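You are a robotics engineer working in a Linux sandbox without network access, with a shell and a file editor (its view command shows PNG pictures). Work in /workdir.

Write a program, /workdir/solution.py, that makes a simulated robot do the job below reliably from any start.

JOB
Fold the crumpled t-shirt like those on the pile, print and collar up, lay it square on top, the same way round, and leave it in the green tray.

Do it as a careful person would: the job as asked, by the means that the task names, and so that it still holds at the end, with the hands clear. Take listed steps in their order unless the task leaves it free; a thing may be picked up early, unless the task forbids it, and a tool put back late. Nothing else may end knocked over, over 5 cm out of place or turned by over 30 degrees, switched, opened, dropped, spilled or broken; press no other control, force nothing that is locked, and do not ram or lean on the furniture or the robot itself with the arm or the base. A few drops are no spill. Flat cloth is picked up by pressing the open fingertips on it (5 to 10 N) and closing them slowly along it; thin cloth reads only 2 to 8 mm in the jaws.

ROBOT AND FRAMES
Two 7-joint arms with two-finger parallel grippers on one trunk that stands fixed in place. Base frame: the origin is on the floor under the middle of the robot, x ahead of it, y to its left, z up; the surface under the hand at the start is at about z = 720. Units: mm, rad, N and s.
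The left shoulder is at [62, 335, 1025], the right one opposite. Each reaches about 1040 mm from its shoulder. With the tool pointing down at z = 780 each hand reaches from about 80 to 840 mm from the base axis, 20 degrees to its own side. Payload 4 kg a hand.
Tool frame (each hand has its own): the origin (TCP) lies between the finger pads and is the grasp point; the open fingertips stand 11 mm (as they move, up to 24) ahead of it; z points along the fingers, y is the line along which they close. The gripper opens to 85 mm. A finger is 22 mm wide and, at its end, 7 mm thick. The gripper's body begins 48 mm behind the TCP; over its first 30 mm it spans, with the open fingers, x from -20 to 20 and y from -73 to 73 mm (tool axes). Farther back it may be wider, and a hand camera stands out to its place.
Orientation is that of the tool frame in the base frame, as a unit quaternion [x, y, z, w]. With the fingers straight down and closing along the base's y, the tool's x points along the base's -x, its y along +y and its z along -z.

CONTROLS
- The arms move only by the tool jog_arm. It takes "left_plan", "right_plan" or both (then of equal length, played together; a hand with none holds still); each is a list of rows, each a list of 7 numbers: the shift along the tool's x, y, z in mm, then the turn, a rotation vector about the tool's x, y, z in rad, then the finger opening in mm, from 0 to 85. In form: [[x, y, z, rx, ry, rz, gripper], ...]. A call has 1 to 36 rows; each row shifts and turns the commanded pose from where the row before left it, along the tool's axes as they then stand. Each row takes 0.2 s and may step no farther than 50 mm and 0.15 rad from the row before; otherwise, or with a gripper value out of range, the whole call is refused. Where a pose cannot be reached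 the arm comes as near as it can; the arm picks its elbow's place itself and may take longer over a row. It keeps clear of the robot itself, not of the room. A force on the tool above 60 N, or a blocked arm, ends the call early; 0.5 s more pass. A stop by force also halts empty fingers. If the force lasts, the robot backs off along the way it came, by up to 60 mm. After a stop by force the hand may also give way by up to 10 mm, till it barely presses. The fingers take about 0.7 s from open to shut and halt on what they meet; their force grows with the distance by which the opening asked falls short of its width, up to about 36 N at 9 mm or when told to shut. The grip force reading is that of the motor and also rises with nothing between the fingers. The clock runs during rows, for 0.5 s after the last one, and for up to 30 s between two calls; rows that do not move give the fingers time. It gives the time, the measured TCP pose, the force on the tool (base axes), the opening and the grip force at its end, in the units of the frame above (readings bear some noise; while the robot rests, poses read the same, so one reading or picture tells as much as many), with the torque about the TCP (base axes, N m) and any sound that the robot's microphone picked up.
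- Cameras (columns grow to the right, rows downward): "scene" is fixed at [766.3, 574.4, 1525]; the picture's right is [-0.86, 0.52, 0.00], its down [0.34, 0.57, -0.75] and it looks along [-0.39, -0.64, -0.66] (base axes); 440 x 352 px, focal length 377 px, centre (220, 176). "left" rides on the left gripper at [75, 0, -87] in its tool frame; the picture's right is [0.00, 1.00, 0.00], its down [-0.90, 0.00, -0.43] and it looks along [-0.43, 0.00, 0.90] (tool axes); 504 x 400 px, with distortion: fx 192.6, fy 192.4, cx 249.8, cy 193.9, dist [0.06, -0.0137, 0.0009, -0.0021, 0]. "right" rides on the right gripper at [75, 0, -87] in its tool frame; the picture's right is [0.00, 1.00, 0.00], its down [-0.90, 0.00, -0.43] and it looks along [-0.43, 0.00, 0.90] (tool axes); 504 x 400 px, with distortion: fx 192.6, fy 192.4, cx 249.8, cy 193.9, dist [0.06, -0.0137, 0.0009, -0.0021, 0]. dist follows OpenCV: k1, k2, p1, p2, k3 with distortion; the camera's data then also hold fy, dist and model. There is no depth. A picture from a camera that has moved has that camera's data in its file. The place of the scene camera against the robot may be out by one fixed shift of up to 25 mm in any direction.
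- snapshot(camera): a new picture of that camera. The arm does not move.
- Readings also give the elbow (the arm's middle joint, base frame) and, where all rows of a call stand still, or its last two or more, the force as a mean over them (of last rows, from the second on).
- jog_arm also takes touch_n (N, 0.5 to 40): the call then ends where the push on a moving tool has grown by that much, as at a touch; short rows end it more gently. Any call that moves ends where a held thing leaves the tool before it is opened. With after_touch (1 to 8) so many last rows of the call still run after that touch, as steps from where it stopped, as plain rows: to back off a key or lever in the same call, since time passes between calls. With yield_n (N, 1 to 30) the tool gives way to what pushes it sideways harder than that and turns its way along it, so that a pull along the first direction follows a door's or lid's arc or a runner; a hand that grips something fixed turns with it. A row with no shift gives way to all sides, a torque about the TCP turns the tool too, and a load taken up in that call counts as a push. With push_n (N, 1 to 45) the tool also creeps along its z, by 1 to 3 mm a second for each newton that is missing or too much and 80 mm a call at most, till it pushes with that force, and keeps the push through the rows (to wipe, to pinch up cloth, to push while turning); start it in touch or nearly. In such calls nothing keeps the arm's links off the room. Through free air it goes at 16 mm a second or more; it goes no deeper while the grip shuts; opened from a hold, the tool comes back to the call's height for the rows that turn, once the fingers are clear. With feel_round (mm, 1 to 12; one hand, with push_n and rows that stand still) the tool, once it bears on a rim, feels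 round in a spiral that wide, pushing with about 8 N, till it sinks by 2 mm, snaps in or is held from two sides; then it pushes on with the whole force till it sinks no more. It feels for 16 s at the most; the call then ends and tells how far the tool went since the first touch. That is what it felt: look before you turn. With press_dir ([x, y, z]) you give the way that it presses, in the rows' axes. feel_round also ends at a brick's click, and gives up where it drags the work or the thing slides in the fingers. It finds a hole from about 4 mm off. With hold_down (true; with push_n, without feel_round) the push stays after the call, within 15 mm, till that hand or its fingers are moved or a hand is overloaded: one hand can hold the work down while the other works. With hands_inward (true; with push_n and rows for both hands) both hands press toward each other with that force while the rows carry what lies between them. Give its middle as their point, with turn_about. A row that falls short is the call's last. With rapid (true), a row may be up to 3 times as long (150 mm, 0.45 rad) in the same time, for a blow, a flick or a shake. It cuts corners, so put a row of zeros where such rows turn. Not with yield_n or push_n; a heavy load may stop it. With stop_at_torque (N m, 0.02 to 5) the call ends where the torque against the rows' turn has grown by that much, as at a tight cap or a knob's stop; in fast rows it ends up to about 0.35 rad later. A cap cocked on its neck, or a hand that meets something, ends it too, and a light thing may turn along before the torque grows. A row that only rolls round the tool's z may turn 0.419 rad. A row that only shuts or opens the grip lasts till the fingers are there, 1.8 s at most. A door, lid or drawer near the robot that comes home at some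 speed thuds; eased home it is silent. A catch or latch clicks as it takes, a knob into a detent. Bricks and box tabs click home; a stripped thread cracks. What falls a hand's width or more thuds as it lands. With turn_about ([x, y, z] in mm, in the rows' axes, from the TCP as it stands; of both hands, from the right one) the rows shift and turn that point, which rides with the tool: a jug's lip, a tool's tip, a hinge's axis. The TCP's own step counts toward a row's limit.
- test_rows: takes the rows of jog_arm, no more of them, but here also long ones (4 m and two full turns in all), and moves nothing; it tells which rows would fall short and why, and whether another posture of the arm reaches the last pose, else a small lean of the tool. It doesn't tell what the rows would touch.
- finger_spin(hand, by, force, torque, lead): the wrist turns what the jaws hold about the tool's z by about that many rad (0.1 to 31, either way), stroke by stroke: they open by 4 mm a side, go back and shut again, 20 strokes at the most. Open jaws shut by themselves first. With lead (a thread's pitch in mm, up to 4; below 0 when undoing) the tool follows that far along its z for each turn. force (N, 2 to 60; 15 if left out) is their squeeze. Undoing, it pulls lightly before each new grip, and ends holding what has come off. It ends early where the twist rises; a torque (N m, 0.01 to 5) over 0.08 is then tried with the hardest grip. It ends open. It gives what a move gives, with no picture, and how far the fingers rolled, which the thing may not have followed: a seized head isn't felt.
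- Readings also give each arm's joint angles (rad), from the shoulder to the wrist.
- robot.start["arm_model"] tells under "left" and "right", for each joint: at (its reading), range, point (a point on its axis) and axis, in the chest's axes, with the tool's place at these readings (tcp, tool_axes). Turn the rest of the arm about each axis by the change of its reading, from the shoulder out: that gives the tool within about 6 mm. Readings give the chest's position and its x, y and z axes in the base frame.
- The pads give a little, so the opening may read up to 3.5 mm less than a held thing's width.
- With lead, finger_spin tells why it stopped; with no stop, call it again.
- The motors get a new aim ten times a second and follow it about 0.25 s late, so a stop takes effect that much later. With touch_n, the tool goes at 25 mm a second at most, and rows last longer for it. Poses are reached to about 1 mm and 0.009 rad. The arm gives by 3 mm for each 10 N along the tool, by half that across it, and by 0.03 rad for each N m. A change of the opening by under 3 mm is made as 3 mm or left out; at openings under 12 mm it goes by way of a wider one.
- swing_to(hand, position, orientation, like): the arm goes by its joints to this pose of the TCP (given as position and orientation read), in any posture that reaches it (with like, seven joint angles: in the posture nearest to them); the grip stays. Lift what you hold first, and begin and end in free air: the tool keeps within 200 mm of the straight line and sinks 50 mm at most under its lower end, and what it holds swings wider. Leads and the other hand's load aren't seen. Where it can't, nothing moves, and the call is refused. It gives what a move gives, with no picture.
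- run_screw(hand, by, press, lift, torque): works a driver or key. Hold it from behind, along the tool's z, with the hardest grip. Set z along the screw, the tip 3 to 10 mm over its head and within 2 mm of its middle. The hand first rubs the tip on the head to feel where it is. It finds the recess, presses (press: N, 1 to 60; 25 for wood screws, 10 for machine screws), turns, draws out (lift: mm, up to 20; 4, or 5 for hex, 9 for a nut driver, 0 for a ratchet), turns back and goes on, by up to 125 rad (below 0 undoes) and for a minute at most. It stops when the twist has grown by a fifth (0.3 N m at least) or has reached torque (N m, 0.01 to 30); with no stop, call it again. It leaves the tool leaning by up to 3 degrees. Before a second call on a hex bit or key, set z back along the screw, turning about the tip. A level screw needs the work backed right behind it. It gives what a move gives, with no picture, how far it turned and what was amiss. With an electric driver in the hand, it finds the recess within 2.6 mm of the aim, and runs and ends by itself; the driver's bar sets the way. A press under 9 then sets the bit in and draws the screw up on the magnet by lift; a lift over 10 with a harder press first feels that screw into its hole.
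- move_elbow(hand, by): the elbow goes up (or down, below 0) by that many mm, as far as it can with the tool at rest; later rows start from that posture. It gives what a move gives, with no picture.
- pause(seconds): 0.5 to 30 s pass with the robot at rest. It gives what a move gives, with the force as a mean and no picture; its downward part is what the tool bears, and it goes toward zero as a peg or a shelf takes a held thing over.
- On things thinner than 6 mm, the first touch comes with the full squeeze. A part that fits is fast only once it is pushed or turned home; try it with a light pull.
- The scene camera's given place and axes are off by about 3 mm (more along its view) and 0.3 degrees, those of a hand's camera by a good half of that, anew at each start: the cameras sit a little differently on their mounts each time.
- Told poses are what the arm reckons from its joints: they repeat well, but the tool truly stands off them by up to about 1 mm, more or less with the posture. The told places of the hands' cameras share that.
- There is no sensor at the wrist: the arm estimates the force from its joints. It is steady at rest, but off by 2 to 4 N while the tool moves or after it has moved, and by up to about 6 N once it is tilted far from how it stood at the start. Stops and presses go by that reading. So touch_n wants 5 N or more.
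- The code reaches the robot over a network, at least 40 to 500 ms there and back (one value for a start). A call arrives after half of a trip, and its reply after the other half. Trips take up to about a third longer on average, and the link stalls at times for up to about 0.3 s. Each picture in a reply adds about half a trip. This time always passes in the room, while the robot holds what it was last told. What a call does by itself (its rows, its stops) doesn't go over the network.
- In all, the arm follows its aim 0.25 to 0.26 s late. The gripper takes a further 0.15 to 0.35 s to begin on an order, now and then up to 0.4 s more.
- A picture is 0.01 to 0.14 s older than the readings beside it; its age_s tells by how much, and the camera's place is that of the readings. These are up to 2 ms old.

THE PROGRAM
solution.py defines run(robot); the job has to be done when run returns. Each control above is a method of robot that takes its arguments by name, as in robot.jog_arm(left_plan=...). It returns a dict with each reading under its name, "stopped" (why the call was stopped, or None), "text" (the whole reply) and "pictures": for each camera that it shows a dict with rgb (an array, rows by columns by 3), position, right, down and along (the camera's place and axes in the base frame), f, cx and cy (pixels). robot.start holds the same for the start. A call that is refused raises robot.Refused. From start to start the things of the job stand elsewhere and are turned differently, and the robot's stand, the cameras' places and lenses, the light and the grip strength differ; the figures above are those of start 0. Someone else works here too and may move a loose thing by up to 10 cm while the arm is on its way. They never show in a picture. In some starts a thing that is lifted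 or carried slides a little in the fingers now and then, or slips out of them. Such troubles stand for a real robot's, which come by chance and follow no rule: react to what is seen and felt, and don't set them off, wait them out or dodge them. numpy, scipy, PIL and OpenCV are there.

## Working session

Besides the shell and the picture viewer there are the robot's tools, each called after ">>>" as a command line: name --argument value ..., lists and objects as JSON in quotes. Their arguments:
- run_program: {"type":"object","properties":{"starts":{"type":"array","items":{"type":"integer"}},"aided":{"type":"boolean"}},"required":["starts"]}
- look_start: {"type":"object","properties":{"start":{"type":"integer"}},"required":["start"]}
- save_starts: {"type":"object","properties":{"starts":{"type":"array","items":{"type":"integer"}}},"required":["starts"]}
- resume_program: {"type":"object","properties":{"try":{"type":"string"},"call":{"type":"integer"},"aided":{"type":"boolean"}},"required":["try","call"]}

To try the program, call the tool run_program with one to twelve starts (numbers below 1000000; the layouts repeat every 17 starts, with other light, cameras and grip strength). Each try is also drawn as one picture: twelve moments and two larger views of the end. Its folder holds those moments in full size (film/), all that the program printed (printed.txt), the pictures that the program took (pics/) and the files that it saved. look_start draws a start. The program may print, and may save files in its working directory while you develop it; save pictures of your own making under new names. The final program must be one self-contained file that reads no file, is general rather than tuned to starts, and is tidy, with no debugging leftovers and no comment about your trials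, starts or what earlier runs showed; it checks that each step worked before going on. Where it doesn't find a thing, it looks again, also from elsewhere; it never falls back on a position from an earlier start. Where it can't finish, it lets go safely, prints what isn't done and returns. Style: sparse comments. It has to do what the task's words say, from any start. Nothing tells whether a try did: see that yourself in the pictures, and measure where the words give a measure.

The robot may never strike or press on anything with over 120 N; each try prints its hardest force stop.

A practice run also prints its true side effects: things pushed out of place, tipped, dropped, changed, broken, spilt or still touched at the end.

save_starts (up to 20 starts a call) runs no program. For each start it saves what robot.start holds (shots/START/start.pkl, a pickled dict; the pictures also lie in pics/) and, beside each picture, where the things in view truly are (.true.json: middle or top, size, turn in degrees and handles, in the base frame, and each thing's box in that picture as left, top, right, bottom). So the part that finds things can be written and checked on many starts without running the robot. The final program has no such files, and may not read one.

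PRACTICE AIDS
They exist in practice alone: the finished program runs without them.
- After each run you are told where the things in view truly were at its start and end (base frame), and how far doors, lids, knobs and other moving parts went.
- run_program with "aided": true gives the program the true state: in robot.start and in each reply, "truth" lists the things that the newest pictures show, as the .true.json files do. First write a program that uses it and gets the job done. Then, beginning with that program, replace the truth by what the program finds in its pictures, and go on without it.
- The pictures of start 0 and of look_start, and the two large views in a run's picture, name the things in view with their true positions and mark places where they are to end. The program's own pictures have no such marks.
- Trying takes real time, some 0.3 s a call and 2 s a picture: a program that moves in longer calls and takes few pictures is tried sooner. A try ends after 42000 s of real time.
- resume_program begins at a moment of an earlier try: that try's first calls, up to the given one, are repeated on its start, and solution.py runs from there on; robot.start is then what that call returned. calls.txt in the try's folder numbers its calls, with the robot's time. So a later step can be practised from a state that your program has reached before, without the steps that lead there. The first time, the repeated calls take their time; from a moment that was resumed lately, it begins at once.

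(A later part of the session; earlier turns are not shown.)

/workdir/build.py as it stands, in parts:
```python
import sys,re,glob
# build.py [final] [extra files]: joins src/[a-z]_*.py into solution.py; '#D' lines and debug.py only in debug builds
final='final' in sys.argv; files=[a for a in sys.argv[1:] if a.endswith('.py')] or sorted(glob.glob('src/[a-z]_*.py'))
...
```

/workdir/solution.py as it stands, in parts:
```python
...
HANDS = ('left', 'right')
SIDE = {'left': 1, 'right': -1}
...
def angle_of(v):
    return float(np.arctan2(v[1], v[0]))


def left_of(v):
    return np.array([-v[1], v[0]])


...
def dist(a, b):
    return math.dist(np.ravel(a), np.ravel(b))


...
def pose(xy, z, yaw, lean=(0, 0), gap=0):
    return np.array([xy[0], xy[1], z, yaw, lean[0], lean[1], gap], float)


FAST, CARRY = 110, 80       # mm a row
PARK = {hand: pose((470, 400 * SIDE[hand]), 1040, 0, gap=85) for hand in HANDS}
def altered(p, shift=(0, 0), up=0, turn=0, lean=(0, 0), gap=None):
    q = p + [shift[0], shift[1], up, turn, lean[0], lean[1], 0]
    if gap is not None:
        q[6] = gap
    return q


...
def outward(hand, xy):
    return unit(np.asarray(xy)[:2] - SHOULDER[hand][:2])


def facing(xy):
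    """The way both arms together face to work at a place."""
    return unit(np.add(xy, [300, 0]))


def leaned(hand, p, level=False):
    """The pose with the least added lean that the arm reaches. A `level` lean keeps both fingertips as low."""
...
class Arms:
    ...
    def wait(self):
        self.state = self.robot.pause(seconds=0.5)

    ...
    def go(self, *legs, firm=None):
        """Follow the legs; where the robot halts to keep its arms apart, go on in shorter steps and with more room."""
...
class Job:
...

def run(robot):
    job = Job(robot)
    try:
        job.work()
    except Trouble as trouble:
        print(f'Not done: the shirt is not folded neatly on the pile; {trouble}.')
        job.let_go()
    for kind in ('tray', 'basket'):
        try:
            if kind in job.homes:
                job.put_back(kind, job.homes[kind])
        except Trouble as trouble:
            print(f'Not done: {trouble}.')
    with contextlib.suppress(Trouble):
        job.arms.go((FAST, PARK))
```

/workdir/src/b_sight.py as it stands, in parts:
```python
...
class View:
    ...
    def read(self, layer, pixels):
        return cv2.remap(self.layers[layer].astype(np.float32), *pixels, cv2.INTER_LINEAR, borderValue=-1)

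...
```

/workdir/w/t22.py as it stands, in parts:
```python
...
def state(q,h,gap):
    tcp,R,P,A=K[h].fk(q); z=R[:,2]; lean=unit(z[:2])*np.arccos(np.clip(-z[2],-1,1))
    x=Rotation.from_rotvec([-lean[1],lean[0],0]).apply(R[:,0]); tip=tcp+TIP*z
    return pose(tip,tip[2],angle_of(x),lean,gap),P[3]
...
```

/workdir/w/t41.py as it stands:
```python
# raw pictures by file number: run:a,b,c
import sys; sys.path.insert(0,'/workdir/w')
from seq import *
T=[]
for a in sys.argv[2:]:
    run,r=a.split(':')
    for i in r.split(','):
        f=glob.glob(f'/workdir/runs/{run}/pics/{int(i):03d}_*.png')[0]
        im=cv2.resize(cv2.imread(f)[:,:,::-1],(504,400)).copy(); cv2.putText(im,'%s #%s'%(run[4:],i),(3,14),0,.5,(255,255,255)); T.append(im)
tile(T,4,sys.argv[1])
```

View /workdir/w/o1.png

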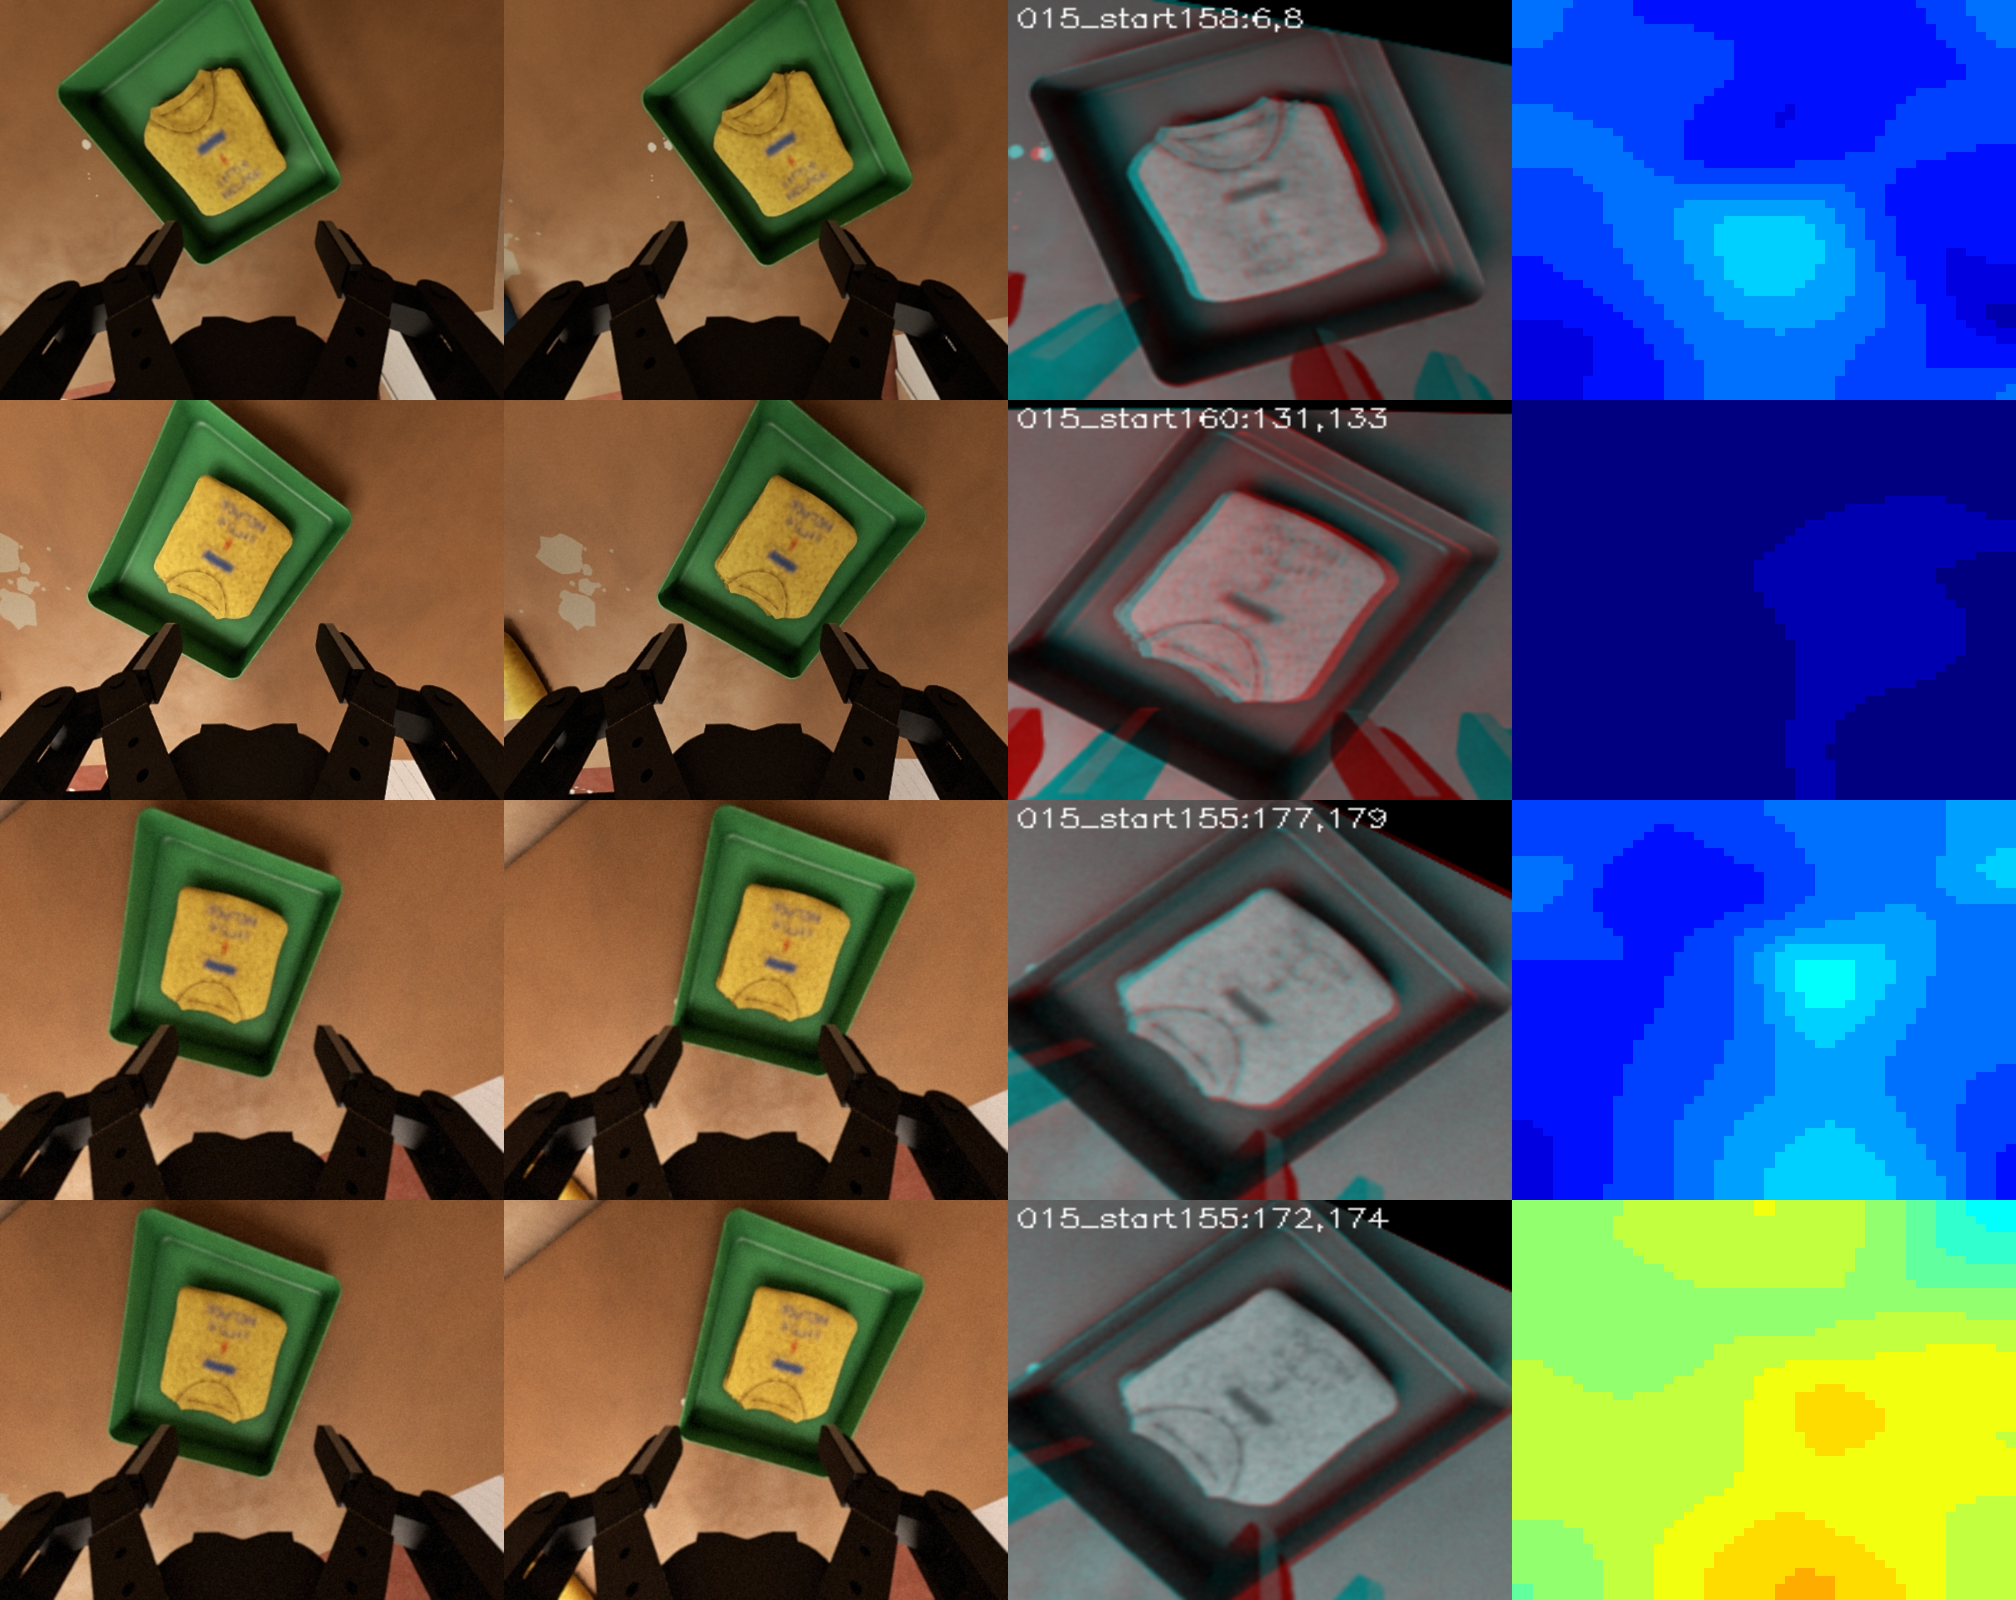

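```bash
cd /workdir; cat > w/t48.py <<'E'
import sys,re,numpy as np,glob
R={}
for run in sys.argv[1:]:
    L=open(run+'/log.txt').read().split('\n'); last=None
    for l in L:
        if l.startswith(' . t'): last=l
        m=re.match(r'  pic (\d+) (left|right)',l)
        if m and last:
            h=m.group(2)[0]
            g=re.search(h+r'\[(\S+) (\S+) (\S+) \S+ l(\S+) e(\d+)',last)
            if g:
                z=float(g.group(3)); kind='look' if z>1100 else 'peer' if z>900 else 'crease'
                n=int(re.search(r' n(\d+)',last).group(1))
                R.setdefault((kind,'n1' if n==1 else 'n2+'),[]).append(int(g.group(5)))
for k,v in sorted(R.items()): print(k,len(v),np.bincount(v))
E
python3 w/t48.py runs/014_*; grep -B3 -A3 "^pile" runs/014_start147/log.txt | cut -c1-220 | head -40
```

```text
('crease', 'n2+') 146 [ 4 39 63 36  3  0  1]
('look', 'n2+') 332 [ 17  89 117  76  23   9   1]
('peer', 'n1') 224 [11 76 84 36  9  7  1]
('peer', 'n2+') 122 [ 8 43 50 14  4  2  0  1]
 . t7.4 dt1.6 r4 n1 l[470 400 1040 0.00 l0.00 e1 F2,1,1 w85.3 g0 el139] r[457 -119 940 0.39 l0.20 e1 F-0,-0,-1 w85.3 g0 el28] 
  joints -0.92 0.48 -1.18 1.48 0.44 1.48 -0.26 | 0.76 0.28 0.33 1.85 -0.09 0.83 -0.02 |
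  pic 4 right
pile 491 -172 0.51 185 170 760 8.46 -0.79
 . t9.9 dt2.5 r7 n3 l[422 441 940 0.42 l0.20 e0 F1,1,1 w85.3 g0 el98] r[470 -400 1040 -0.00 l0.00 e1 F-1,0,-1 w85.3 g0 el46] 
  joints -1.21 0.30 -1.15 2.02 0.45 0.85 -0.59 | 0.25 0.27 0.57 1.51 -0.15 1.40 0.33 |
  pic 5 left
--
 . t189.1 dt2.3 r9 n1 l[470 400 1040 0.00 l0.00 e3 F2,0,1 w85.3 g0 el5] r[621 -350 940 -0.12 l0.20 e3 F1,0,-1 w84.8 g0 el10] 
  joints -0.11 0.26 0.07 1.49 -0.02 1.39 0.19 | 0.04 0.51 0.11 1.47 -0.05 0.96 -0.04 |
  pic 42 right
pile 631 -404 0.50 188 172 758 8.60 -1.01
carry ['right', 'left'] 0.45 405 35 720 0.08 0.00 0.00 0.00 539 46 720 0.08 0.00 0.00 0.00
dock 34 400 -240 0 79
carry ['right', 'left'] 0.39 405 35 720 0.08 0.00 0.00 0.00 539 46 720 0.08 0.00 0.00 0.00
--
 . t215.6 dt2.5 r7 n1 l[470 400 1040 0.00 l0.00 e2 F-0,-0,2 w85.3 g0 el5] r[360 -183 940 0.32 l0.20 e2 F0,-0,-0 w85.3 g0 el3] 
  joints -0.11 0.26 0.07 1.49 -0.02 1.39 0.19 | 0.26 0.03 -0.23 2.14 0.06 0.78 -0.21 |
  pic 48 right
pile 395 -229 1.29 184 171 760 8.84 -1.07
 . t218.7 dt3.1 r9 n2 l[357 255 1120 0.13 l0.20 e3 F0,-1,2 w85.3 g0 el16] r[400 -83 1120 0.13 l0.20 e2 F-0,-1,-0 w85.3 g0 el16] 
  joints 0.14 -0.15 -0.16 1.70 0.06 1.42 -0.42 | 0.44 0.13 -0.33 1.43 0.16 1.43 -0.64 |
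  pic 49 left
```

```bash
cd /workdir; cat build.py; python3 - <<'E'
s=open('old/v8/solution.py').read()
s=s[:s.index('def run(robot):')]+'''
def run(robot):
    job = Job(robot); arms = job.arms
    def trace(tag, hands):
        rows=[(arms.state['t'],[np.array(arms.state[h+'_position']) for h in hands],[Rotation.from_quat(arms.state[h+'_orientation']) for h in hands])]
        for _ in range(4):
            arms.wait()
            rows.append((arms.state['t'],[np.array(arms.state[h+'_position']) for h in hands],[Rotation.from_quat(arms.state[h+'_orientation']) for h in hands]))
        for i,h in enumerate(hands):
            print(tag,h,' | '.join('%.2fs %.1fmm %.1fmrad'%(t-rows[0][0],dist(p[i],rows[-1][1][i]),1000*(r[i]*rows[-1][2][i].inv()).magnitude()) for t,p,r in rows[:-1]))
    for centre in ((570,0),(600,-150)):
        centre=np.array(centre,float); ahead=facing(centre)
        arms.go((FAST, {hand: pose(centre - 90 * ahead + SIDE[hand] * 170 * left_of(ahead), 1120, angle_of(ahead), 0.2 * ahead, 85) for hand in HANDS}))
        trace('look',HANDS)
        for centre in ((758,-346),(680,-718),(450,-200)):
            centre=np.array(centre,float); hand='right'; ahead=outward(hand,centre)
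            for side in (-50,50):
                spot = leaned(hand, pose(centre - 25 * ahead + side * left_of(ahead), 940, angle_of(ahead), 0.2 * ahead, 85))
                arms.go((FAST, {**PARK, hand: altered(spot, -300 * (spot[4:6] - 0.2 * ahead))}))
                trace('peer %s %d'%(centre,side),[hand])
'''
open('solution.py','w').write(s)
E
```

```text
import sys,re,glob
# build.py [final] [extra files]: joins src/[a-z]_*.py into solution.py; '#D' lines and debug.py only in debug builds
final='final' in sys.argv; files=[a for a in sys.argv[1:] if a.endswith('.py')] or sorted(glob.glob('src/[a-z]_*.py'))
s='\n\n'.join(open(f).read() for f in files)
if final: s=''.join(l for l in s.splitlines(True) if not l.rstrip().endswith('#D'))
else: s+=open('src/debug.py').read()
open('solution.py','w').write(s)
```

>>> run_program --starts '[7,2]' --aided true

```text
start 7: the program ran to its end; ended at 89 s after 70 calls; force stops 0; side effects: none; picture: runs/016_start7/film.png
truly, at the start (base frame, mm): shirt tray top [750.0, -343.0, 724.0], turned 56.0 degrees; yellow t-shirt middle [562.0, 127.0, 755.0], its own corners (two of the hem, then the upper outer ends) [[594.0, 31.0, 729.0], [598.0, 124.0, 725.0], [627.0, 202.0, 730.0], [473.0, 85.0, 725.0]], the middle of its top edge [523.0, 218.0, 730.0], 23% lying open; washing basket middle [556.0, 126.0, 742.0], turned -86.0 degrees; folded yellow t-shirt middle [753.0, -350.0, 754.0], turned 57.0 degrees; folded yellow t-shirt middle [757.0, -345.0, 734.0], turned 55.0 degrees; green tray middle [750.0, -343.0, 750.0], turned 56.0 degrees
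truly, at the end (base frame, mm): shirt tray top [750.0, -343.0, 724.0], turned 56.0 degrees; yellow t-shirt middle [562.0, 127.0, 755.0], its own corners (two of the hem, then the upper outer ends) [[594.0, 31.0, 729.0], [598.0, 124.0, 725.0], [627.0, 202.0, 730.0], [473.0, 85.0, 725.0]], the middle of its top edge [523.0, 218.0, 730.0], 23% lying open; washing basket middle [556.0, 126.0, 742.0], turned -86.0 degrees; folded yellow t-shirt middle [753.0, -350.0, 754.0], turned 57.0 degrees
look left 0.00s 0.3mm 4.5mrad | 1.10s 0.0mm 0.0mrad | 2.10s 0.1mm 0.0mrad | 3.20s 0.1mm 0.0mrad
look right 0.00s 0.4mm 2.0mrad | 1.10s 0.1mm 0.0mrad | 2.10s 0.0mm 0.0mrad | 3.20s 0.0mm 0.0mrad
peer [ 758. -346.] -50 right 0.00s 0.1mm 0.0mrad | 1.10s 0.1mm 0.0mrad | 2.10s 0.0mm 0.0mrad | 3.20s 0.1mm 0.0mrad
peer [ 758. -346.] 50 right 0.00s 0.3mm 2.0mrad | 1.00s 0.1mm 0.0mrad | 2.10s 0.1mm 0.0mrad | 3.20s 0.0mm 0.0mrad
peer [ 680. -718.] -50 right 0.00s 0.2mm 0.0mrad | 1.00s 0.0mm 0.0mrad | 2.10s 0.0mm 0.0mrad | 3.10s 0.0mm 0.0mrad
peer [ 680. -718.] 50 right 0.00s 0.1mm 0.0mrad | 1.10s 0.0mm 0.0mrad | 2.10s 0.0mm 0.0mrad | 3.20s 0.0mm 0.0mrad
peer [ 450. -200.] -50 right 0.00s 1.4mm 10.9mrad | 1.10s 0.1mm 0.0mrad | 2.10s 0.0mm 0.0mrad | 3.20s 0.0mm 0.0mrad
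peer [ 450. -200.] 50 right 0.00s 0.1mm 0.0mrad | 1.10s 0.0mm 0.0mrad | 2.10s 0.0mm 0.0mrad | 3.20s 0.0mm 0.0mrad
look left 0.00s 0.2mm 0.0mrad | 1.00s 0.0mm 0.0mrad | 2.10s 0.0mm 0.0mrad | 3.20s 0.0mm 0.0mrad
look right 0.00s 0.3mm 2.8mrad | 1.00s 0.0mm 0.0mrad | 2.10s 0.0mm 0.0mrad | 3.20s 0.0mm 0.0mrad
peer [ 758. -346.] -50 right 0.00s 1.1mm 0.0mrad | 1.00s 0.1mm 0.0mrad | 2.10s 0.1mm 0.0mrad | 3.20s 0.1mm 0.0mrad
peer [ 758. -346.] 50 right 0.00s 0.4mm 2.0mrad | 1.00s 0.0mm 0.0mrad | 2.10s 0.1mm 0.0mrad | 3.10s 0.0mm 0.0mrad
peer [ 680. -718.] -50 right 0.00s 0.2mm 0.0mrad | 1.00s 0.1mm 0.0mrad | 2.10s 0.0mm 0.0mrad | 3.20s 0.0mm 0.0mrad
peer [ 680. -718.] 50 right 0.00s 0.1mm 0.0mrad | 1.10s 0.1mm 0.0mrad | 2.20s 0.1mm 0.0mrad | 3.20s 0.1mm 0.0mrad
peer [ 450. -200.] -50 right 0.00s 0.3mm 2.0mrad | 1.10s 0.1mm 0.0mrad | 2.20s 0.1mm 0.0mrad | 3.20s 0.1mm 0.0mrad
peer [ 450. -200.] 50 right 0.00s 0.4mm 2.8mrad | 1.10s 0.0mm 0.0mrad | 2.10s 0.0mm 0.0mrad | 3.20s 0.0mm 0.0mrad

start 2: the program ran to its end; ended at 99 s after 70 calls; force stops 0; side effects: none; picture: runs/016_start2/film.png
truly, at the start (base frame, mm): shirt tray top [669.0, -712.0, 724.0], turned 41.0 degrees; yellow t-shirt middle [433.0, -100.0, 755.0], its own corners (two of the hem, then the upper outer ends) [[425.0, -200.0, 729.0], [465.0, -117.0, 725.0], [522.0, -56.0, 730.0], [334.0, -104.0, 725.0]], the middle of its top edge [432.0, -1.0, 730.0], 23% lying open; washing basket middle [427.0, -98.0, 742.0], turned -109.0 degrees
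truly, at the end (base frame, mm): shirt tray top [669.0, -712.0, 724.0], turned 41.0 degrees; yellow t-shirt middle [433.0, -100.0, 755.0], its own corners (two of the hem, then the upper outer ends) [[425.0, -200.0, 729.0], [465.0, -117.0, 725.0], [522.0, -56.0, 730.0], [334.0, -104.0, 725.0]], the middle of its top edge [432.0, -1.0, 730.0], 23% lying open; washing basket middle [427.0, -98.0, 742.0], turned -109.0 degrees
look left 0.00s 0.0mm 0.0mrad | 1.20s 0.0mm 0.0mrad | 2.50s 0.0mm 0.0mrad | 3.70s 0.0mm 0.0mrad
look right 0.00s 0.1mm 0.0mrad | 1.20s 0.1mm 0.0mrad | 2.50s 0.0mm 0.0mrad | 3.70s 0.0mm 0.0mrad
peer [ 758. -346.] -50 right 0.00s 0.1mm 0.0mrad | 1.30s 0.1mm 0.0mrad | 2.50s 0.1mm 0.0mrad | 3.80s 0.0mm 0.0mrad
peer [ 758. -346.] 50 right 0.00s 0.1mm 0.0mrad | 1.30s 0.0mm 0.0mrad | 2.60s 0.0mm 0.0mrad | 3.80s 0.0mm 0.0mrad
peer [ 680. -718.] -50 right 0.00s 0.1mm 0.0mrad | 1.20s 0.0mm 0.0mrad | 2.50s 0.0mm 0.0mrad | 3.80s 0.0mm 0.0mrad
peer [ 680. -718.] 50 right 0.00s 1.7mm 3.4mrad | 1.30s 0.1mm 0.0mrad | 2.50s 0.0mm 0.0mrad | 3.80s 0.0mm 0.0mrad
peer [ 450. -200.] -50 right 0.00s 1.6mm 7.4mrad | 1.20s 0.1mm 0.0mrad | 2.50s 0.0mm 0.0mrad | 3.80s 0.0mm 0.0mrad
peer [ 450. -200.] 50 right 0.00s 0.4mm 4.5mrad | 1.20s 0.1mm 0.0mrad | 2.50s 0.0mm 0.0mrad | 3.70s 0.0mm 0.0mrad
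look left 0.00s 0.1mm 2.8mrad | 1.20s 0.0mm 0.0mrad | 2.50s 0.0mm 0.0mrad | 3.80s 0.0mm 0.0mrad
look right 0.00s 0.1mm 2.0mrad | 1.20s 0.0mm 2.0mrad | 2.50s 0.0mm 0.0mrad | 3.80s 0.0mm 0.0mrad
peer [ 758. -346.] -50 right 0.00s 0.4mm 6.3mrad | 1.30s 0.0mm 0.0mrad | 2.60s 0.0mm 0.0mrad | 3.80s 0.0mm 0.0mrad
peer [ 758. -346.] 50 right 0.00s 0.7mm 0.0mrad | 1.30s 0.1mm 0.0mrad | 2.60s 0.0mm 0.0mrad | 3.80s 0.0mm 0.0mrad
peer [ 680. -718.] -50 right 0.00s 0.9mm 8.5mrad | 1.20s 0.1mm 2.0mrad | 2.50s 0.0mm 0.0mrad | 3.70s 0.0mm 0.0mrad
peer [ 680. -718.] 50 right 0.00s 2.3mm 4.4mrad | 1.20s 0.0mm 0.0mrad | 2.50s 0.0mm 0.0mrad | 3.80s 0.0mm 0.0mrad
peer [ 450. -200.] -50 right 0.00s 0.9mm 2.8mrad | 1.30s 0.0mm 0.0mrad | 2.60s 0.0mm 0.0mrad | 3.80s 0.0mm 0.0mrad
peer [ 450. -200.] 50 right 0.00s 0.5mm 4.0mrad | 1.30s 0.0mm 0.0mrad | 2.50s 0.0mm 0.0mrad | 3.80s 0.1mm 0.0mrad
```

```bash
cd /workdir; cp old/v8/solution.py solution.py; for d in $(ls -d runs/016_*); do echo $d; cat $d/printed.txt; done
```

```text
runs/016_start2
look left 0.00s 0.0mm 0.0mrad | 1.20s 0.0mm 0.0mrad | 2.50s 0.0mm 0.0mrad | 3.70s 0.0mm 0.0mrad
look right 0.00s 0.1mm 0.0mrad | 1.20s 0.1mm 0.0mrad | 2.50s 0.0mm 0.0mrad | 3.70s 0.0mm 0.0mrad
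peer [ 758. -346.] -50 right 0.00s 0.1mm 0.0mrad | 1.30s 0.1mm 0.0mrad | 2.50s 0.1mm 0.0mrad | 3.80s 0.0mm 0.0mrad
peer [ 758. -346.] 50 right 0.00s 0.1mm 0.0mrad | 1.30s 0.0mm 0.0mrad | 2.60s 0.0mm 0.0mrad | 3.80s 0.0mm 0.0mrad
peer [ 680. -718.] -50 right 0.00s 0.1mm 0.0mrad | 1.20s 0.0mm 0.0mrad | 2.50s 0.0mm 0.0mrad | 3.80s 0.0mm 0.0mrad
peer [ 680. -718.] 50 right 0.00s 1.7mm 3.4mrad | 1.30s 0.1mm 0.0mrad | 2.50s 0.0mm 0.0mrad | 3.80s 0.0mm 0.0mrad
peer [ 450. -200.] -50 right 0.00s 1.6mm 7.4mrad | 1.20s 0.1mm 0.0mrad | 2.50s 0.0mm 0.0mrad | 3.80s 0.0mm 0.0mrad
peer [ 450. -200.] 50 right 0.00s 0.4mm 4.5mrad | 1.20s 0.1mm 0.0mrad | 2.50s 0.0mm 0.0mrad | 3.70s 0.0mm 0.0mrad
look left 0.00s 0.1mm 2.8mrad | 1.20s 0.0mm 0.0mrad | 2.50s 0.0mm 0.0mrad | 3.80s 0.0mm 0.0mrad
look right 0.00s 0.1mm 2.0mrad | 1.20s 0.0mm 2.0mrad | 2.50s 0.0mm 0.0mrad | 3.80s 0.0mm 0.0mrad
peer [ 758. -346.] -50 right 0.00s 0.4mm 6.3mrad | 1.30s 0.0mm 0.0mrad | 2.60s 0.0mm 0.0mrad | 3.80s 0.0mm 0.0mrad
peer [ 758. -346.] 50 right 0.00s 0.7mm 0.0mrad | 1.30s 0.1mm 0.0mrad | 2.60s 0.0mm 0.0mrad | 3.80s 0.0mm 0.0mrad
peer [ 680. -718.] -50 right 0.00s 0.9mm 8.5mrad | 1.20s 0.1mm 2.0mrad | 2.50s 0.0mm 0.0mrad | 3.70s 0.0mm 0.0mrad
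peer [ 680. -718.] 50 right 0.00s 2.3mm 4.4mrad | 1.20s 0.0mm 0.0mrad | 2.50s 0.0mm 0.0mrad | 3.80s 0.0mm 0.0mrad
peer [ 450. -200.] -50 right 0.00s 0.9mm 2.8mrad | 1.30s 0.0mm 0.0mrad | 2.60s 0.0mm 0.0mrad | 3.80s 0.0mm 0.0mrad
peer [ 450. -200.] 50 right 0.00s 0.5mm 4.0mrad | 1.30s 0.0mm 0.0mrad | 2.50s 0.0mm 0.0mrad | 3.80s 0.1mm 0.0mrad
runs/016_start7
look left 0.00s 0.3mm 4.5mrad | 1.10s 0.0mm 0.0mrad | 2.10s 0.1mm 0.0mrad | 3.20s 0.1mm 0.0mrad
look right 0.00s 0.4mm 2.0mrad | 1.10s 0.1mm 0.0mrad | 2.10s 0.0mm 0.0mrad | 3.20s 0.0mm 0.0mrad
peer [ 758. -346.] -50 right 0.00s 0.1mm 0.0mrad | 1.10s 0.1mm 0.0mrad | 2.10s 0.0mm 0.0mrad | 3.20s 0.1mm 0.0mrad
peer [ 758. -346.] 50 right 0.00s 0.3mm 2.0mrad | 1.00s 0.1mm 0.0mrad | 2.10s 0.1mm 0.0mrad | 3.20s 0.0mm 0.0mrad
peer [ 680. -718.] -50 right 0.00s 0.2mm 0.0mrad | 1.00s 0.0mm 0.0mrad | 2.10s 0.0mm 0.0mrad | 3.10s 0.0mm 0.0mrad
peer [ 680. -718.] 50 right 0.00s 0.1mm 0.0mrad | 1.10s 0.0mm 0.0mrad | 2.10s 0.0mm 0.0mrad | 3.20s 0.0mm 0.0mrad
peer [ 450. -200.] -50 right 0.00s 1.4mm 10.9mrad | 1.10s 0.1mm 0.0mrad | 2.10s 0.0mm 0.0mrad | 3.20s 0.0mm 0.0mrad
peer [ 450. -200.] 50 right 0.00s 0.1mm 0.0mrad | 1.10s 0.0mm 0.0mrad | 2.10s 0.0mm 0.0mrad | 3.20s 0.0mm 0.0mrad
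look left 0.00s 0.2mm 0.0mrad | 1.00s 0.0mm 0.0mrad | 2.10s 0.0mm 0.0mrad | 3.20s 0.0mm 0.0mrad
look right 0.00s 0.3mm 2.8mrad | 1.00s 0.0mm 0.0mrad | 2.10s 0.0mm 0.0mrad | 3.20s 0.0mm 0.0mrad
peer [ 758. -346.] -50 right 0.00s 1.1mm 0.0mrad | 1.00s 0.1mm 0.0mrad | 2.10s 0.1mm 0.0mrad | 3.20s 0.1mm 0.0mrad
peer [ 758. -346.] 50 right 0.00s 0.4mm 2.0mrad | 1.00s 0.0mm 0.0mrad | 2.10s 0.1mm 0.0mrad | 3.10s 0.0mm 0.0mrad
peer [ 680. -718.] -50 right 0.00s 0.2mm 0.0mrad | 1.00s 0.1mm 0.0mrad | 2.10s 0.0mm 0.0mrad | 3.20s 0.0mm 0.0mrad
peer [ 680. -718.] 50 right 0.00s 0.1mm 0.0mrad | 1.10s 0.1mm 0.0mrad | 2.20s 0.1mm 0.0mrad | 3.20s 0.1mm 0.0mrad
peer [ 450. -200.] -50 right 0.00s 0.3mm 2.0mrad | 1.10s 0.1mm 0.0mrad | 2.20s 0.1mm 0.0mrad | 3.20s 0.1mm 0.0mrad
peer [ 450. -200.] 50 right 0.00s 0.4mm 2.8mrad | 1.10s 0.0mm 0.0mrad | 2.10s 0.0mm 0.0mrad | 3.20s 0.0mm 0.0mrad
```

```bash
cd /workdir; sed -n 50,95p runs/015_start155/calls.txt | tr '\n' ';'; ls runs/015_start155/film; python3 w/t41.py w/o1.png 015_start155:54,55,67,68,84,85,102,103; cat w/mall.sh; sed -n 1,200p w/mock.py
```

```text
50 96.5 s jog_arm;51 98.5 s jog_arm;52 101.1 s jog_arm;53 101.2 s snapshot;54 101.3 s snapshot;55 105.6 s jog_arm;56 108.8 s move_elbow;57 110.9 s jog_arm;58 112.5 s jog_arm;59 116.2 s jog_arm;60 118.5 s jog_arm;61 120.7 s jog_arm;62 123.5 s jog_arm;63 124.7 s jog_arm;64 126.4 s jog_arm;65 129.2 s jog_arm;66 129.2 s snapshot;67 129.4 s snapshot;68 132.1 s jog_arm;69 133.8 s move_elbow;70 135.2 s jog_arm;71 136.8 s jog_arm;72 138.9 s jog_arm;73 144.6 s jog_arm;74 145.7 s move_elbow;75 153.6 s jog_arm;76 161.5 s jog_arm;77 164.8 s jog_arm;78 167.0 s jog_arm;79 169.1 s jog_arm;80 169.1 s snapshot;81 169.3 s snapshot;82 171.2 s jog_arm;83 173.8 s move_elbow;84 175.1 s jog_arm;85 177.2 s jog_arm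;86 184.4 s jog_arm;87 186.4 s jog_arm;88 188.4 s jog_arm;89 188.5 s snapshot;90 188.7 s snapshot;91 192.2 s jog_arm;92 194.6 s move_elbow;93 196.0 s jog_arm;94 197.6 s jog_arm;95 200.7 s jog_arm;00_0s.png
01_17s.png
02_42s.png
03_65s.png
04_87s.png
05_118s.png
06_145s.png
07_184s.png
08_226s.png
09_267s.png
10_334s.png
11_380s.png
cd /workdir; export OMP_NUM_THREADS=1 OPENBLAS_NUM_THREADS=1
echo ${@:-$(seq 0 16)} | tr ' ' '\n' | xargs -P2 -I{} sh -c 'python3 w/mock.py {} > /tmp/mock{}.txt 2>&1'
for n in ${@:-$(seq 0 16)}; do grep -v 'MOCK short' /tmp/mock$n.txt | tail -4; echo "   short: $(grep -c 'MOCK short' /tmp/mock$n.txt)" $(grep -E '^(VARIANT|arrange|DOCK|stage|MOVE|TROUBLE|SWING)' /tmp/mock/$n/log.txt | cut -c1-50 | sed 's/MOVE //' | tr '\n' ',') ; done
# rough cloth + render mock: python3 w/mock.py LAYOUT...   (log and pictures in /tmp/mock/LAYOUT)
import sys,os,pickle,runpy,shutil,time,traceback; sys.path.insert(0,'/workdir/w')
import cv2, mock0, sv
from kin import *
from cam import project
from scipy.spatial import Delaunay
import scipy.sparse as sp
HALF=np.array([(-192,141),(29,143),(29,176),(86,222),(138,158),(160,119),(194,48),(183,0)],float); PAT=np.vstack([HALF*[1,-1],HALF[-2::-1]])
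NEAR=[200,200,200,200,200,250,300,300,250,300,300,200,200,400,200,300,250]; LEFT=[700,900,400,1000,800,650,800,600,750,600,800,1000,600,700,800,600,650]
def rot(a): return np.array([[np.cos(a),np.sin(a)],[-np.sin(a),np.cos(a)]])
def rect(c,s,a): return c+np.array([[1,1],[1,-1],[-1,-1],[-1,1]])*np.array(s)/2@rot(a)
class Robot(mock0.Robot):
    def __init__(s,n):
        super().__init__(n); T=sv.truth(n+17); s.n=n; s.k=0; g=lambda k:[np.array(T[k]['centre'][:2]),T[k]['size'][:2],np.radians(T[k]['yaw'])]
        s.B,s.G,s.P=g('washing basket'),g('green tray'),g('folded yellow t-shirt1'); s.B0=(s.B[0].copy(),s.B[2]); s.G0=s.G[0].copy(); s.left=LEFT[n]
        pts=[a+(b-a)*t for a,b in zip(PAT,np.roll(PAT,-1,0)) for t in np.arange(0,1,1/np.ceil(np.linalg.norm(b-a)/20))]
        ins=lambda p:cv2.pointPolygonTest(PAT.astype('f4'),(float(p[0]),float(p[1])),True)
        pts+=[p for p in [(x+10*(j%2),y) for j,y in enumerate(np.arange(-216,220,18)) for x in np.arange(-200,200,20)] if ins(p)>11]
        s.U=np.array(pts,float); s.T=np.array([t for t in Delaunay(s.U).simplices if ins(s.U[t].mean(0))>1]); N=len(s.U)
        D=np.linalg.norm(s.U[:,None]-s.U,axis=2); s.D=D; i,j=np.nonzero(np.triu((D>0)&(D<43))); s.i,s.j,s.L=i,j,D[i,j]; s.kk=np.where(s.L<27,1,.012)
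        s.M=sp.csr_matrix((np.r_[np.ones(len(i)),-np.ones(len(i))],(np.r_[i,j],np.r_[np.arange(len(i)),np.arange(len(i))])),shape=(N,len(i)))
        s.X=np.c_[s.B[0]+(s.U*[.33,.42])@rot(s.B[2]),724+np.random.rand(N)*20]; s.V=s.X*0; s.land=np.zeros(N); s.held={}; s.bh=None; s.clock=0; s.cmd={'left':85,'right':85}
    def tip(s,h): p,R,_,_=s.K[h].fk(s.q[h]); return p+24*R[:,2],R
    def floor(s,X): return np.where((np.abs((X[:,:2]-s.P[0])@rot(s.P[2]).T)<[135,160]).all(1),765,721.)
    def step(s,goal,n=10):
        start={h:s.X[s.held[h]].copy() for h in s.held}
        for k in range(n):
            s.clock+=1; X0=s.X; X=X0+s.V*.8; X[:,2]-=1.6; F=s.floor(X0)
            for it in range(20):
                d=X[s.j]-X[s.i]; l=np.linalg.norm(d,axis=1)+1e-6; X=X+.25*(s.M@(d*((l-s.L)/l*np.where(l>s.L,np.maximum(s.kk,.25),s.kk))[:,None]))
                for h,I in s.held.items():
                    a=start[h]+(goal[h]-start[h])*(k+1)/n; X[I]=a
                    v=X-a[0]; r=np.linalg.norm(v,axis=1)+1e-6; X-=v*(np.clip(r-s.D[I[0]]*1.02,0,None)/r)[:,None]
                on=X[:,2]<F; X[on,2]=F[on]; m=(X-X0)[on,:2]; r=np.linalg.norm(m,axis=1,keepdims=True)+1e-9; X[on,:2]-=m*np.minimum(1,.08/r)
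            s.land[X[:,2]>F+8]=s.clock; s.V=X-X0; s.X=X
    def jog_arm(s,left_plan=None,right_plan=None,rapid=False,**kw):
        P={h:p for h,p in (('left',left_plan),('right',right_plan)) if p}; n=len(left_plan or right_plan); assert all(len(p)==n<=36 for p in P.values()); t=s.t
        for k in range(n):
            mock0.Robot.jog_arm(s,**{h+'_plan':[p[k]] for h,p in P.items()},rapid=rapid)
            for h,p in P.items():
                tip,R=s.tip(h); g=p[k][6]
                if g==0 and s.cmd[h]>0:
                    for O in (s.B,s.G):
                        loc=np.abs((tip[:2]-O[0])@rot(O[2]).T)-np.array(O[1])/2
                        if abs(loc.max())<10 and tip[2]<770: s.bh=((O[0]-tip[:2])@rot(np.arctan2(R[1,1],R[0,1])).T,O[2]-np.arctan2(R[1,1],R[0,1]),O,h)
                    if not s.bh and tip[2]<800:
                        r=np.linalg.norm(s.X[:,:2]-tip[:2],axis=1); I=np.argsort(r)[:max(2,(r<15).sum())]
                        if r.min()<18: s.held[h]=I; s.off=getattr(s,'off',{}); s.off[h]=(s.X[I]-tip)*[1,1,0]@R
                if g>0:
                    if h in s.held:
                        if len(s.held)==2 and s.high>1000: s.snap=[s.U[I].mean(0) for I in s.held.values()]
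                        del s.held[h]; s.settle=8
                    if s.bh and h==s.bh[3]: s.bh=None
                s.cmd[h]=g
                if s.bh and h==s.bh[3]:
                    a=np.arctan2(R[1,1],R[0,1]); c=tip[:2]+s.bh[0]@rot(a); O=s.bh[2]
                    da=a+s.bh[1]-O[2]
                    if np.linalg.norm(s.X[:,:2].mean(0)-O[0])<100: s.X[:,:2]=c+(s.X[:,:2]-O[0])@rot(da)
                    if O is s.G: s.P[0]=c+(s.P[0]-O[0])@rot(da); s.P[2]+=da
                    O[0],O[2]=c,a+s.bh[1]
            if s.held or getattr(s,'settle',0)>0:
                s.settle=getattr(s,'settle',0)-1; s.step({h:s.tip(h)[0]+s.off[h]@s.tip(h)[1].T for h in s.held})
            s.high=max(getattr(s,'high',0),s.X[:,2].max()) if s.held else getattr(s,'high',0)*(len(s.held)>0)
            gp=min(np.linalg.norm(a-b) for a in s.chain('left') for b in s.chain('right'))
            s.gp=min(getattr(s,'gp',999),gp)
        s.t=t+.2*n+.7; return s.reply()
    def chain(s,h):
        p,R,P,_=s.K[h].fk(s.q[h]); J=[P[1],P[3],P[5],p-110*R[:,2]]; return [a+(b-a)*t for a,b in zip(J,J[1:]) for t in np.linspace(0,1,6)]
    def reply(s):
        L=super().reply()
        for h in s.K: L[h+'_width']=s.cmd[h] or (3 if h in s.held or s.bh else 0)
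        return L
    def snapshot(s,camera):
        s.t+=.3; s.k+=1
        if getattr(s,'snap',None):
            a,b=s.snap; s.snap=None
            if abs(a[0]-b[0])<40 and abs(a[0])>120:
                Y=s.X[:,:2]-s.X[:,:2].mean(0); U=s.U-s.U.mean(0); u,_,vt=np.linalg.svd(U.T@Y); s.X=np.c_[U@(u@vt)+s.X[:,:2].mean(0),np.full(len(U),721.)]; s.V*=0
        if camera=='scene': return {'pictures':{'scene':None}}
        p,R,_,_=s.K[camera].fk(s.q[camera]); c=dict(s.start['pictures'][camera]); c.update(position=p+R@[75,0,-87],right=R[:,1],down=R@[-.902,0,-.431],along=R@[-.431,0,.902]); im=np.zeros((400,504,3),'u1'); im[:]=(150,75,65)
        def poly(Q,z,col,sub=1):
            Q=np.asarray(Q,float)
            if sub>1: Q=np.array([a+(b-a)*t for a,b in zip(Q,np.roll(Q,-1,0)) for t in np.arange(sub)/sub])
            u,v=project(c,Q if z is None else np.c_[Q,np.full(len(Q),z)])
            if (u!=-99).all(): cv2.fillPoly(im,[(np.c_[u,v]*16).astype('i4')],col,cv2.LINE_8,4)
        for x in range(NEAR[s.n],1200,100):
            for y in np.arange(s.left,-1300,-100): poly(rect(np.array([x+50,y-50]),(101,101),0),720,(170,113,68))
        for o,col,top in ((s.B,(60,110,190),765),(s.G,(50,115,55),780)):
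            for z in np.linspace(720,top,8): poly(rect(*o),z,col,6)
        pr=lambda c_,sz,col:poly(rect(s.P[0]+np.array(c_)@rot(s.P[2]),sz,s.P[2]),764,col,3)
        pr((0,0),(172,188),(205,172,65)); pr((0,10),(48,14),(80,80,120)); pr((0,-45),(50,8),(165,145,85)); pr((0,-65),(70,8),(165,145,85))
        X,T=s.X,s.T; nz=np.cross(X[T[:,1]]-X[T[:,0]],X[T[:,2]]-X[T[:,0]])[:,2]
        for k in np.argsort(s.land[T].mean(1)):
            a,b=s.U[T[k]].mean(0); col=(205,172,65)
            if nz[k]>0 and abs(b)<24 and 96<a<116: col=(80,80,120)
            if nz[k]>0 and abs(b)<34 and 25<a<60: col=(175,150,80)
            poly(X[T[k]]+[0,0,2],None,col)
        F=np.array([(0,400),(0,335),(50,288),(110,275),(172,222),(182,250),(155,305),(165,350),(200,325),(250,325),(250,400)]); cv2.fillPoly(im,[F],(20,15,15)); cv2.fillPoly(im,[F*[-1,1]+[498,0]],(20,15,15))
        c['rgb']=im; cv2.imwrite('%03d_%s.png'%(s.k,camera),im[:,:,::-1]); return {'stopped':None,'text':'','pictures':{camera:c}}
if __name__=='__main__':
    for n in sys.argv[1:]:
        d='/tmp/mock/'+n; shutil.rmtree(d,True); os.makedirs(d); os.chdir(d); np.random.seed(int(n)); r=Robot(int(n)); t=time.time()
        def relief(views,spots):
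            d=np.linalg.norm(spots[:,:,None]-r.X[:,:2],axis=3).min(2); return np.where(d<18,788.,764.)
        g={'__name__':'sol'}; exec(compile(open('/workdir/solution.py').read(),'solution.py','exec'),g); g['relief']=relief; g['PATIENCE']=int(os.environ.get('PAT',400))
        if os.environ.get('LAX'):
            class J(g['Job']):
                leeway=property(lambda s:float(os.environ['LAX']),lambda s,v:None)
            g['Job']=J
        try: g['run'](r)
        except Exception: traceback.print_exc()
        loc=(r.X[:,:2]-r.P[0])@rot(r.P[2]).T
        print('layout',n,'sim',round(r.t),'real',round(time.time()-t),'cloth in pile frame',loc.min(0).round(),loc.max(0).round(),'gap',round(r.gp),'basket off',(r.B[0]-r.B0[0]).round(),(r.G[0]-r.G0).round(),'MB',__import__('resource').getrusage(0).ru_maxrss//1024,flush=True)
```

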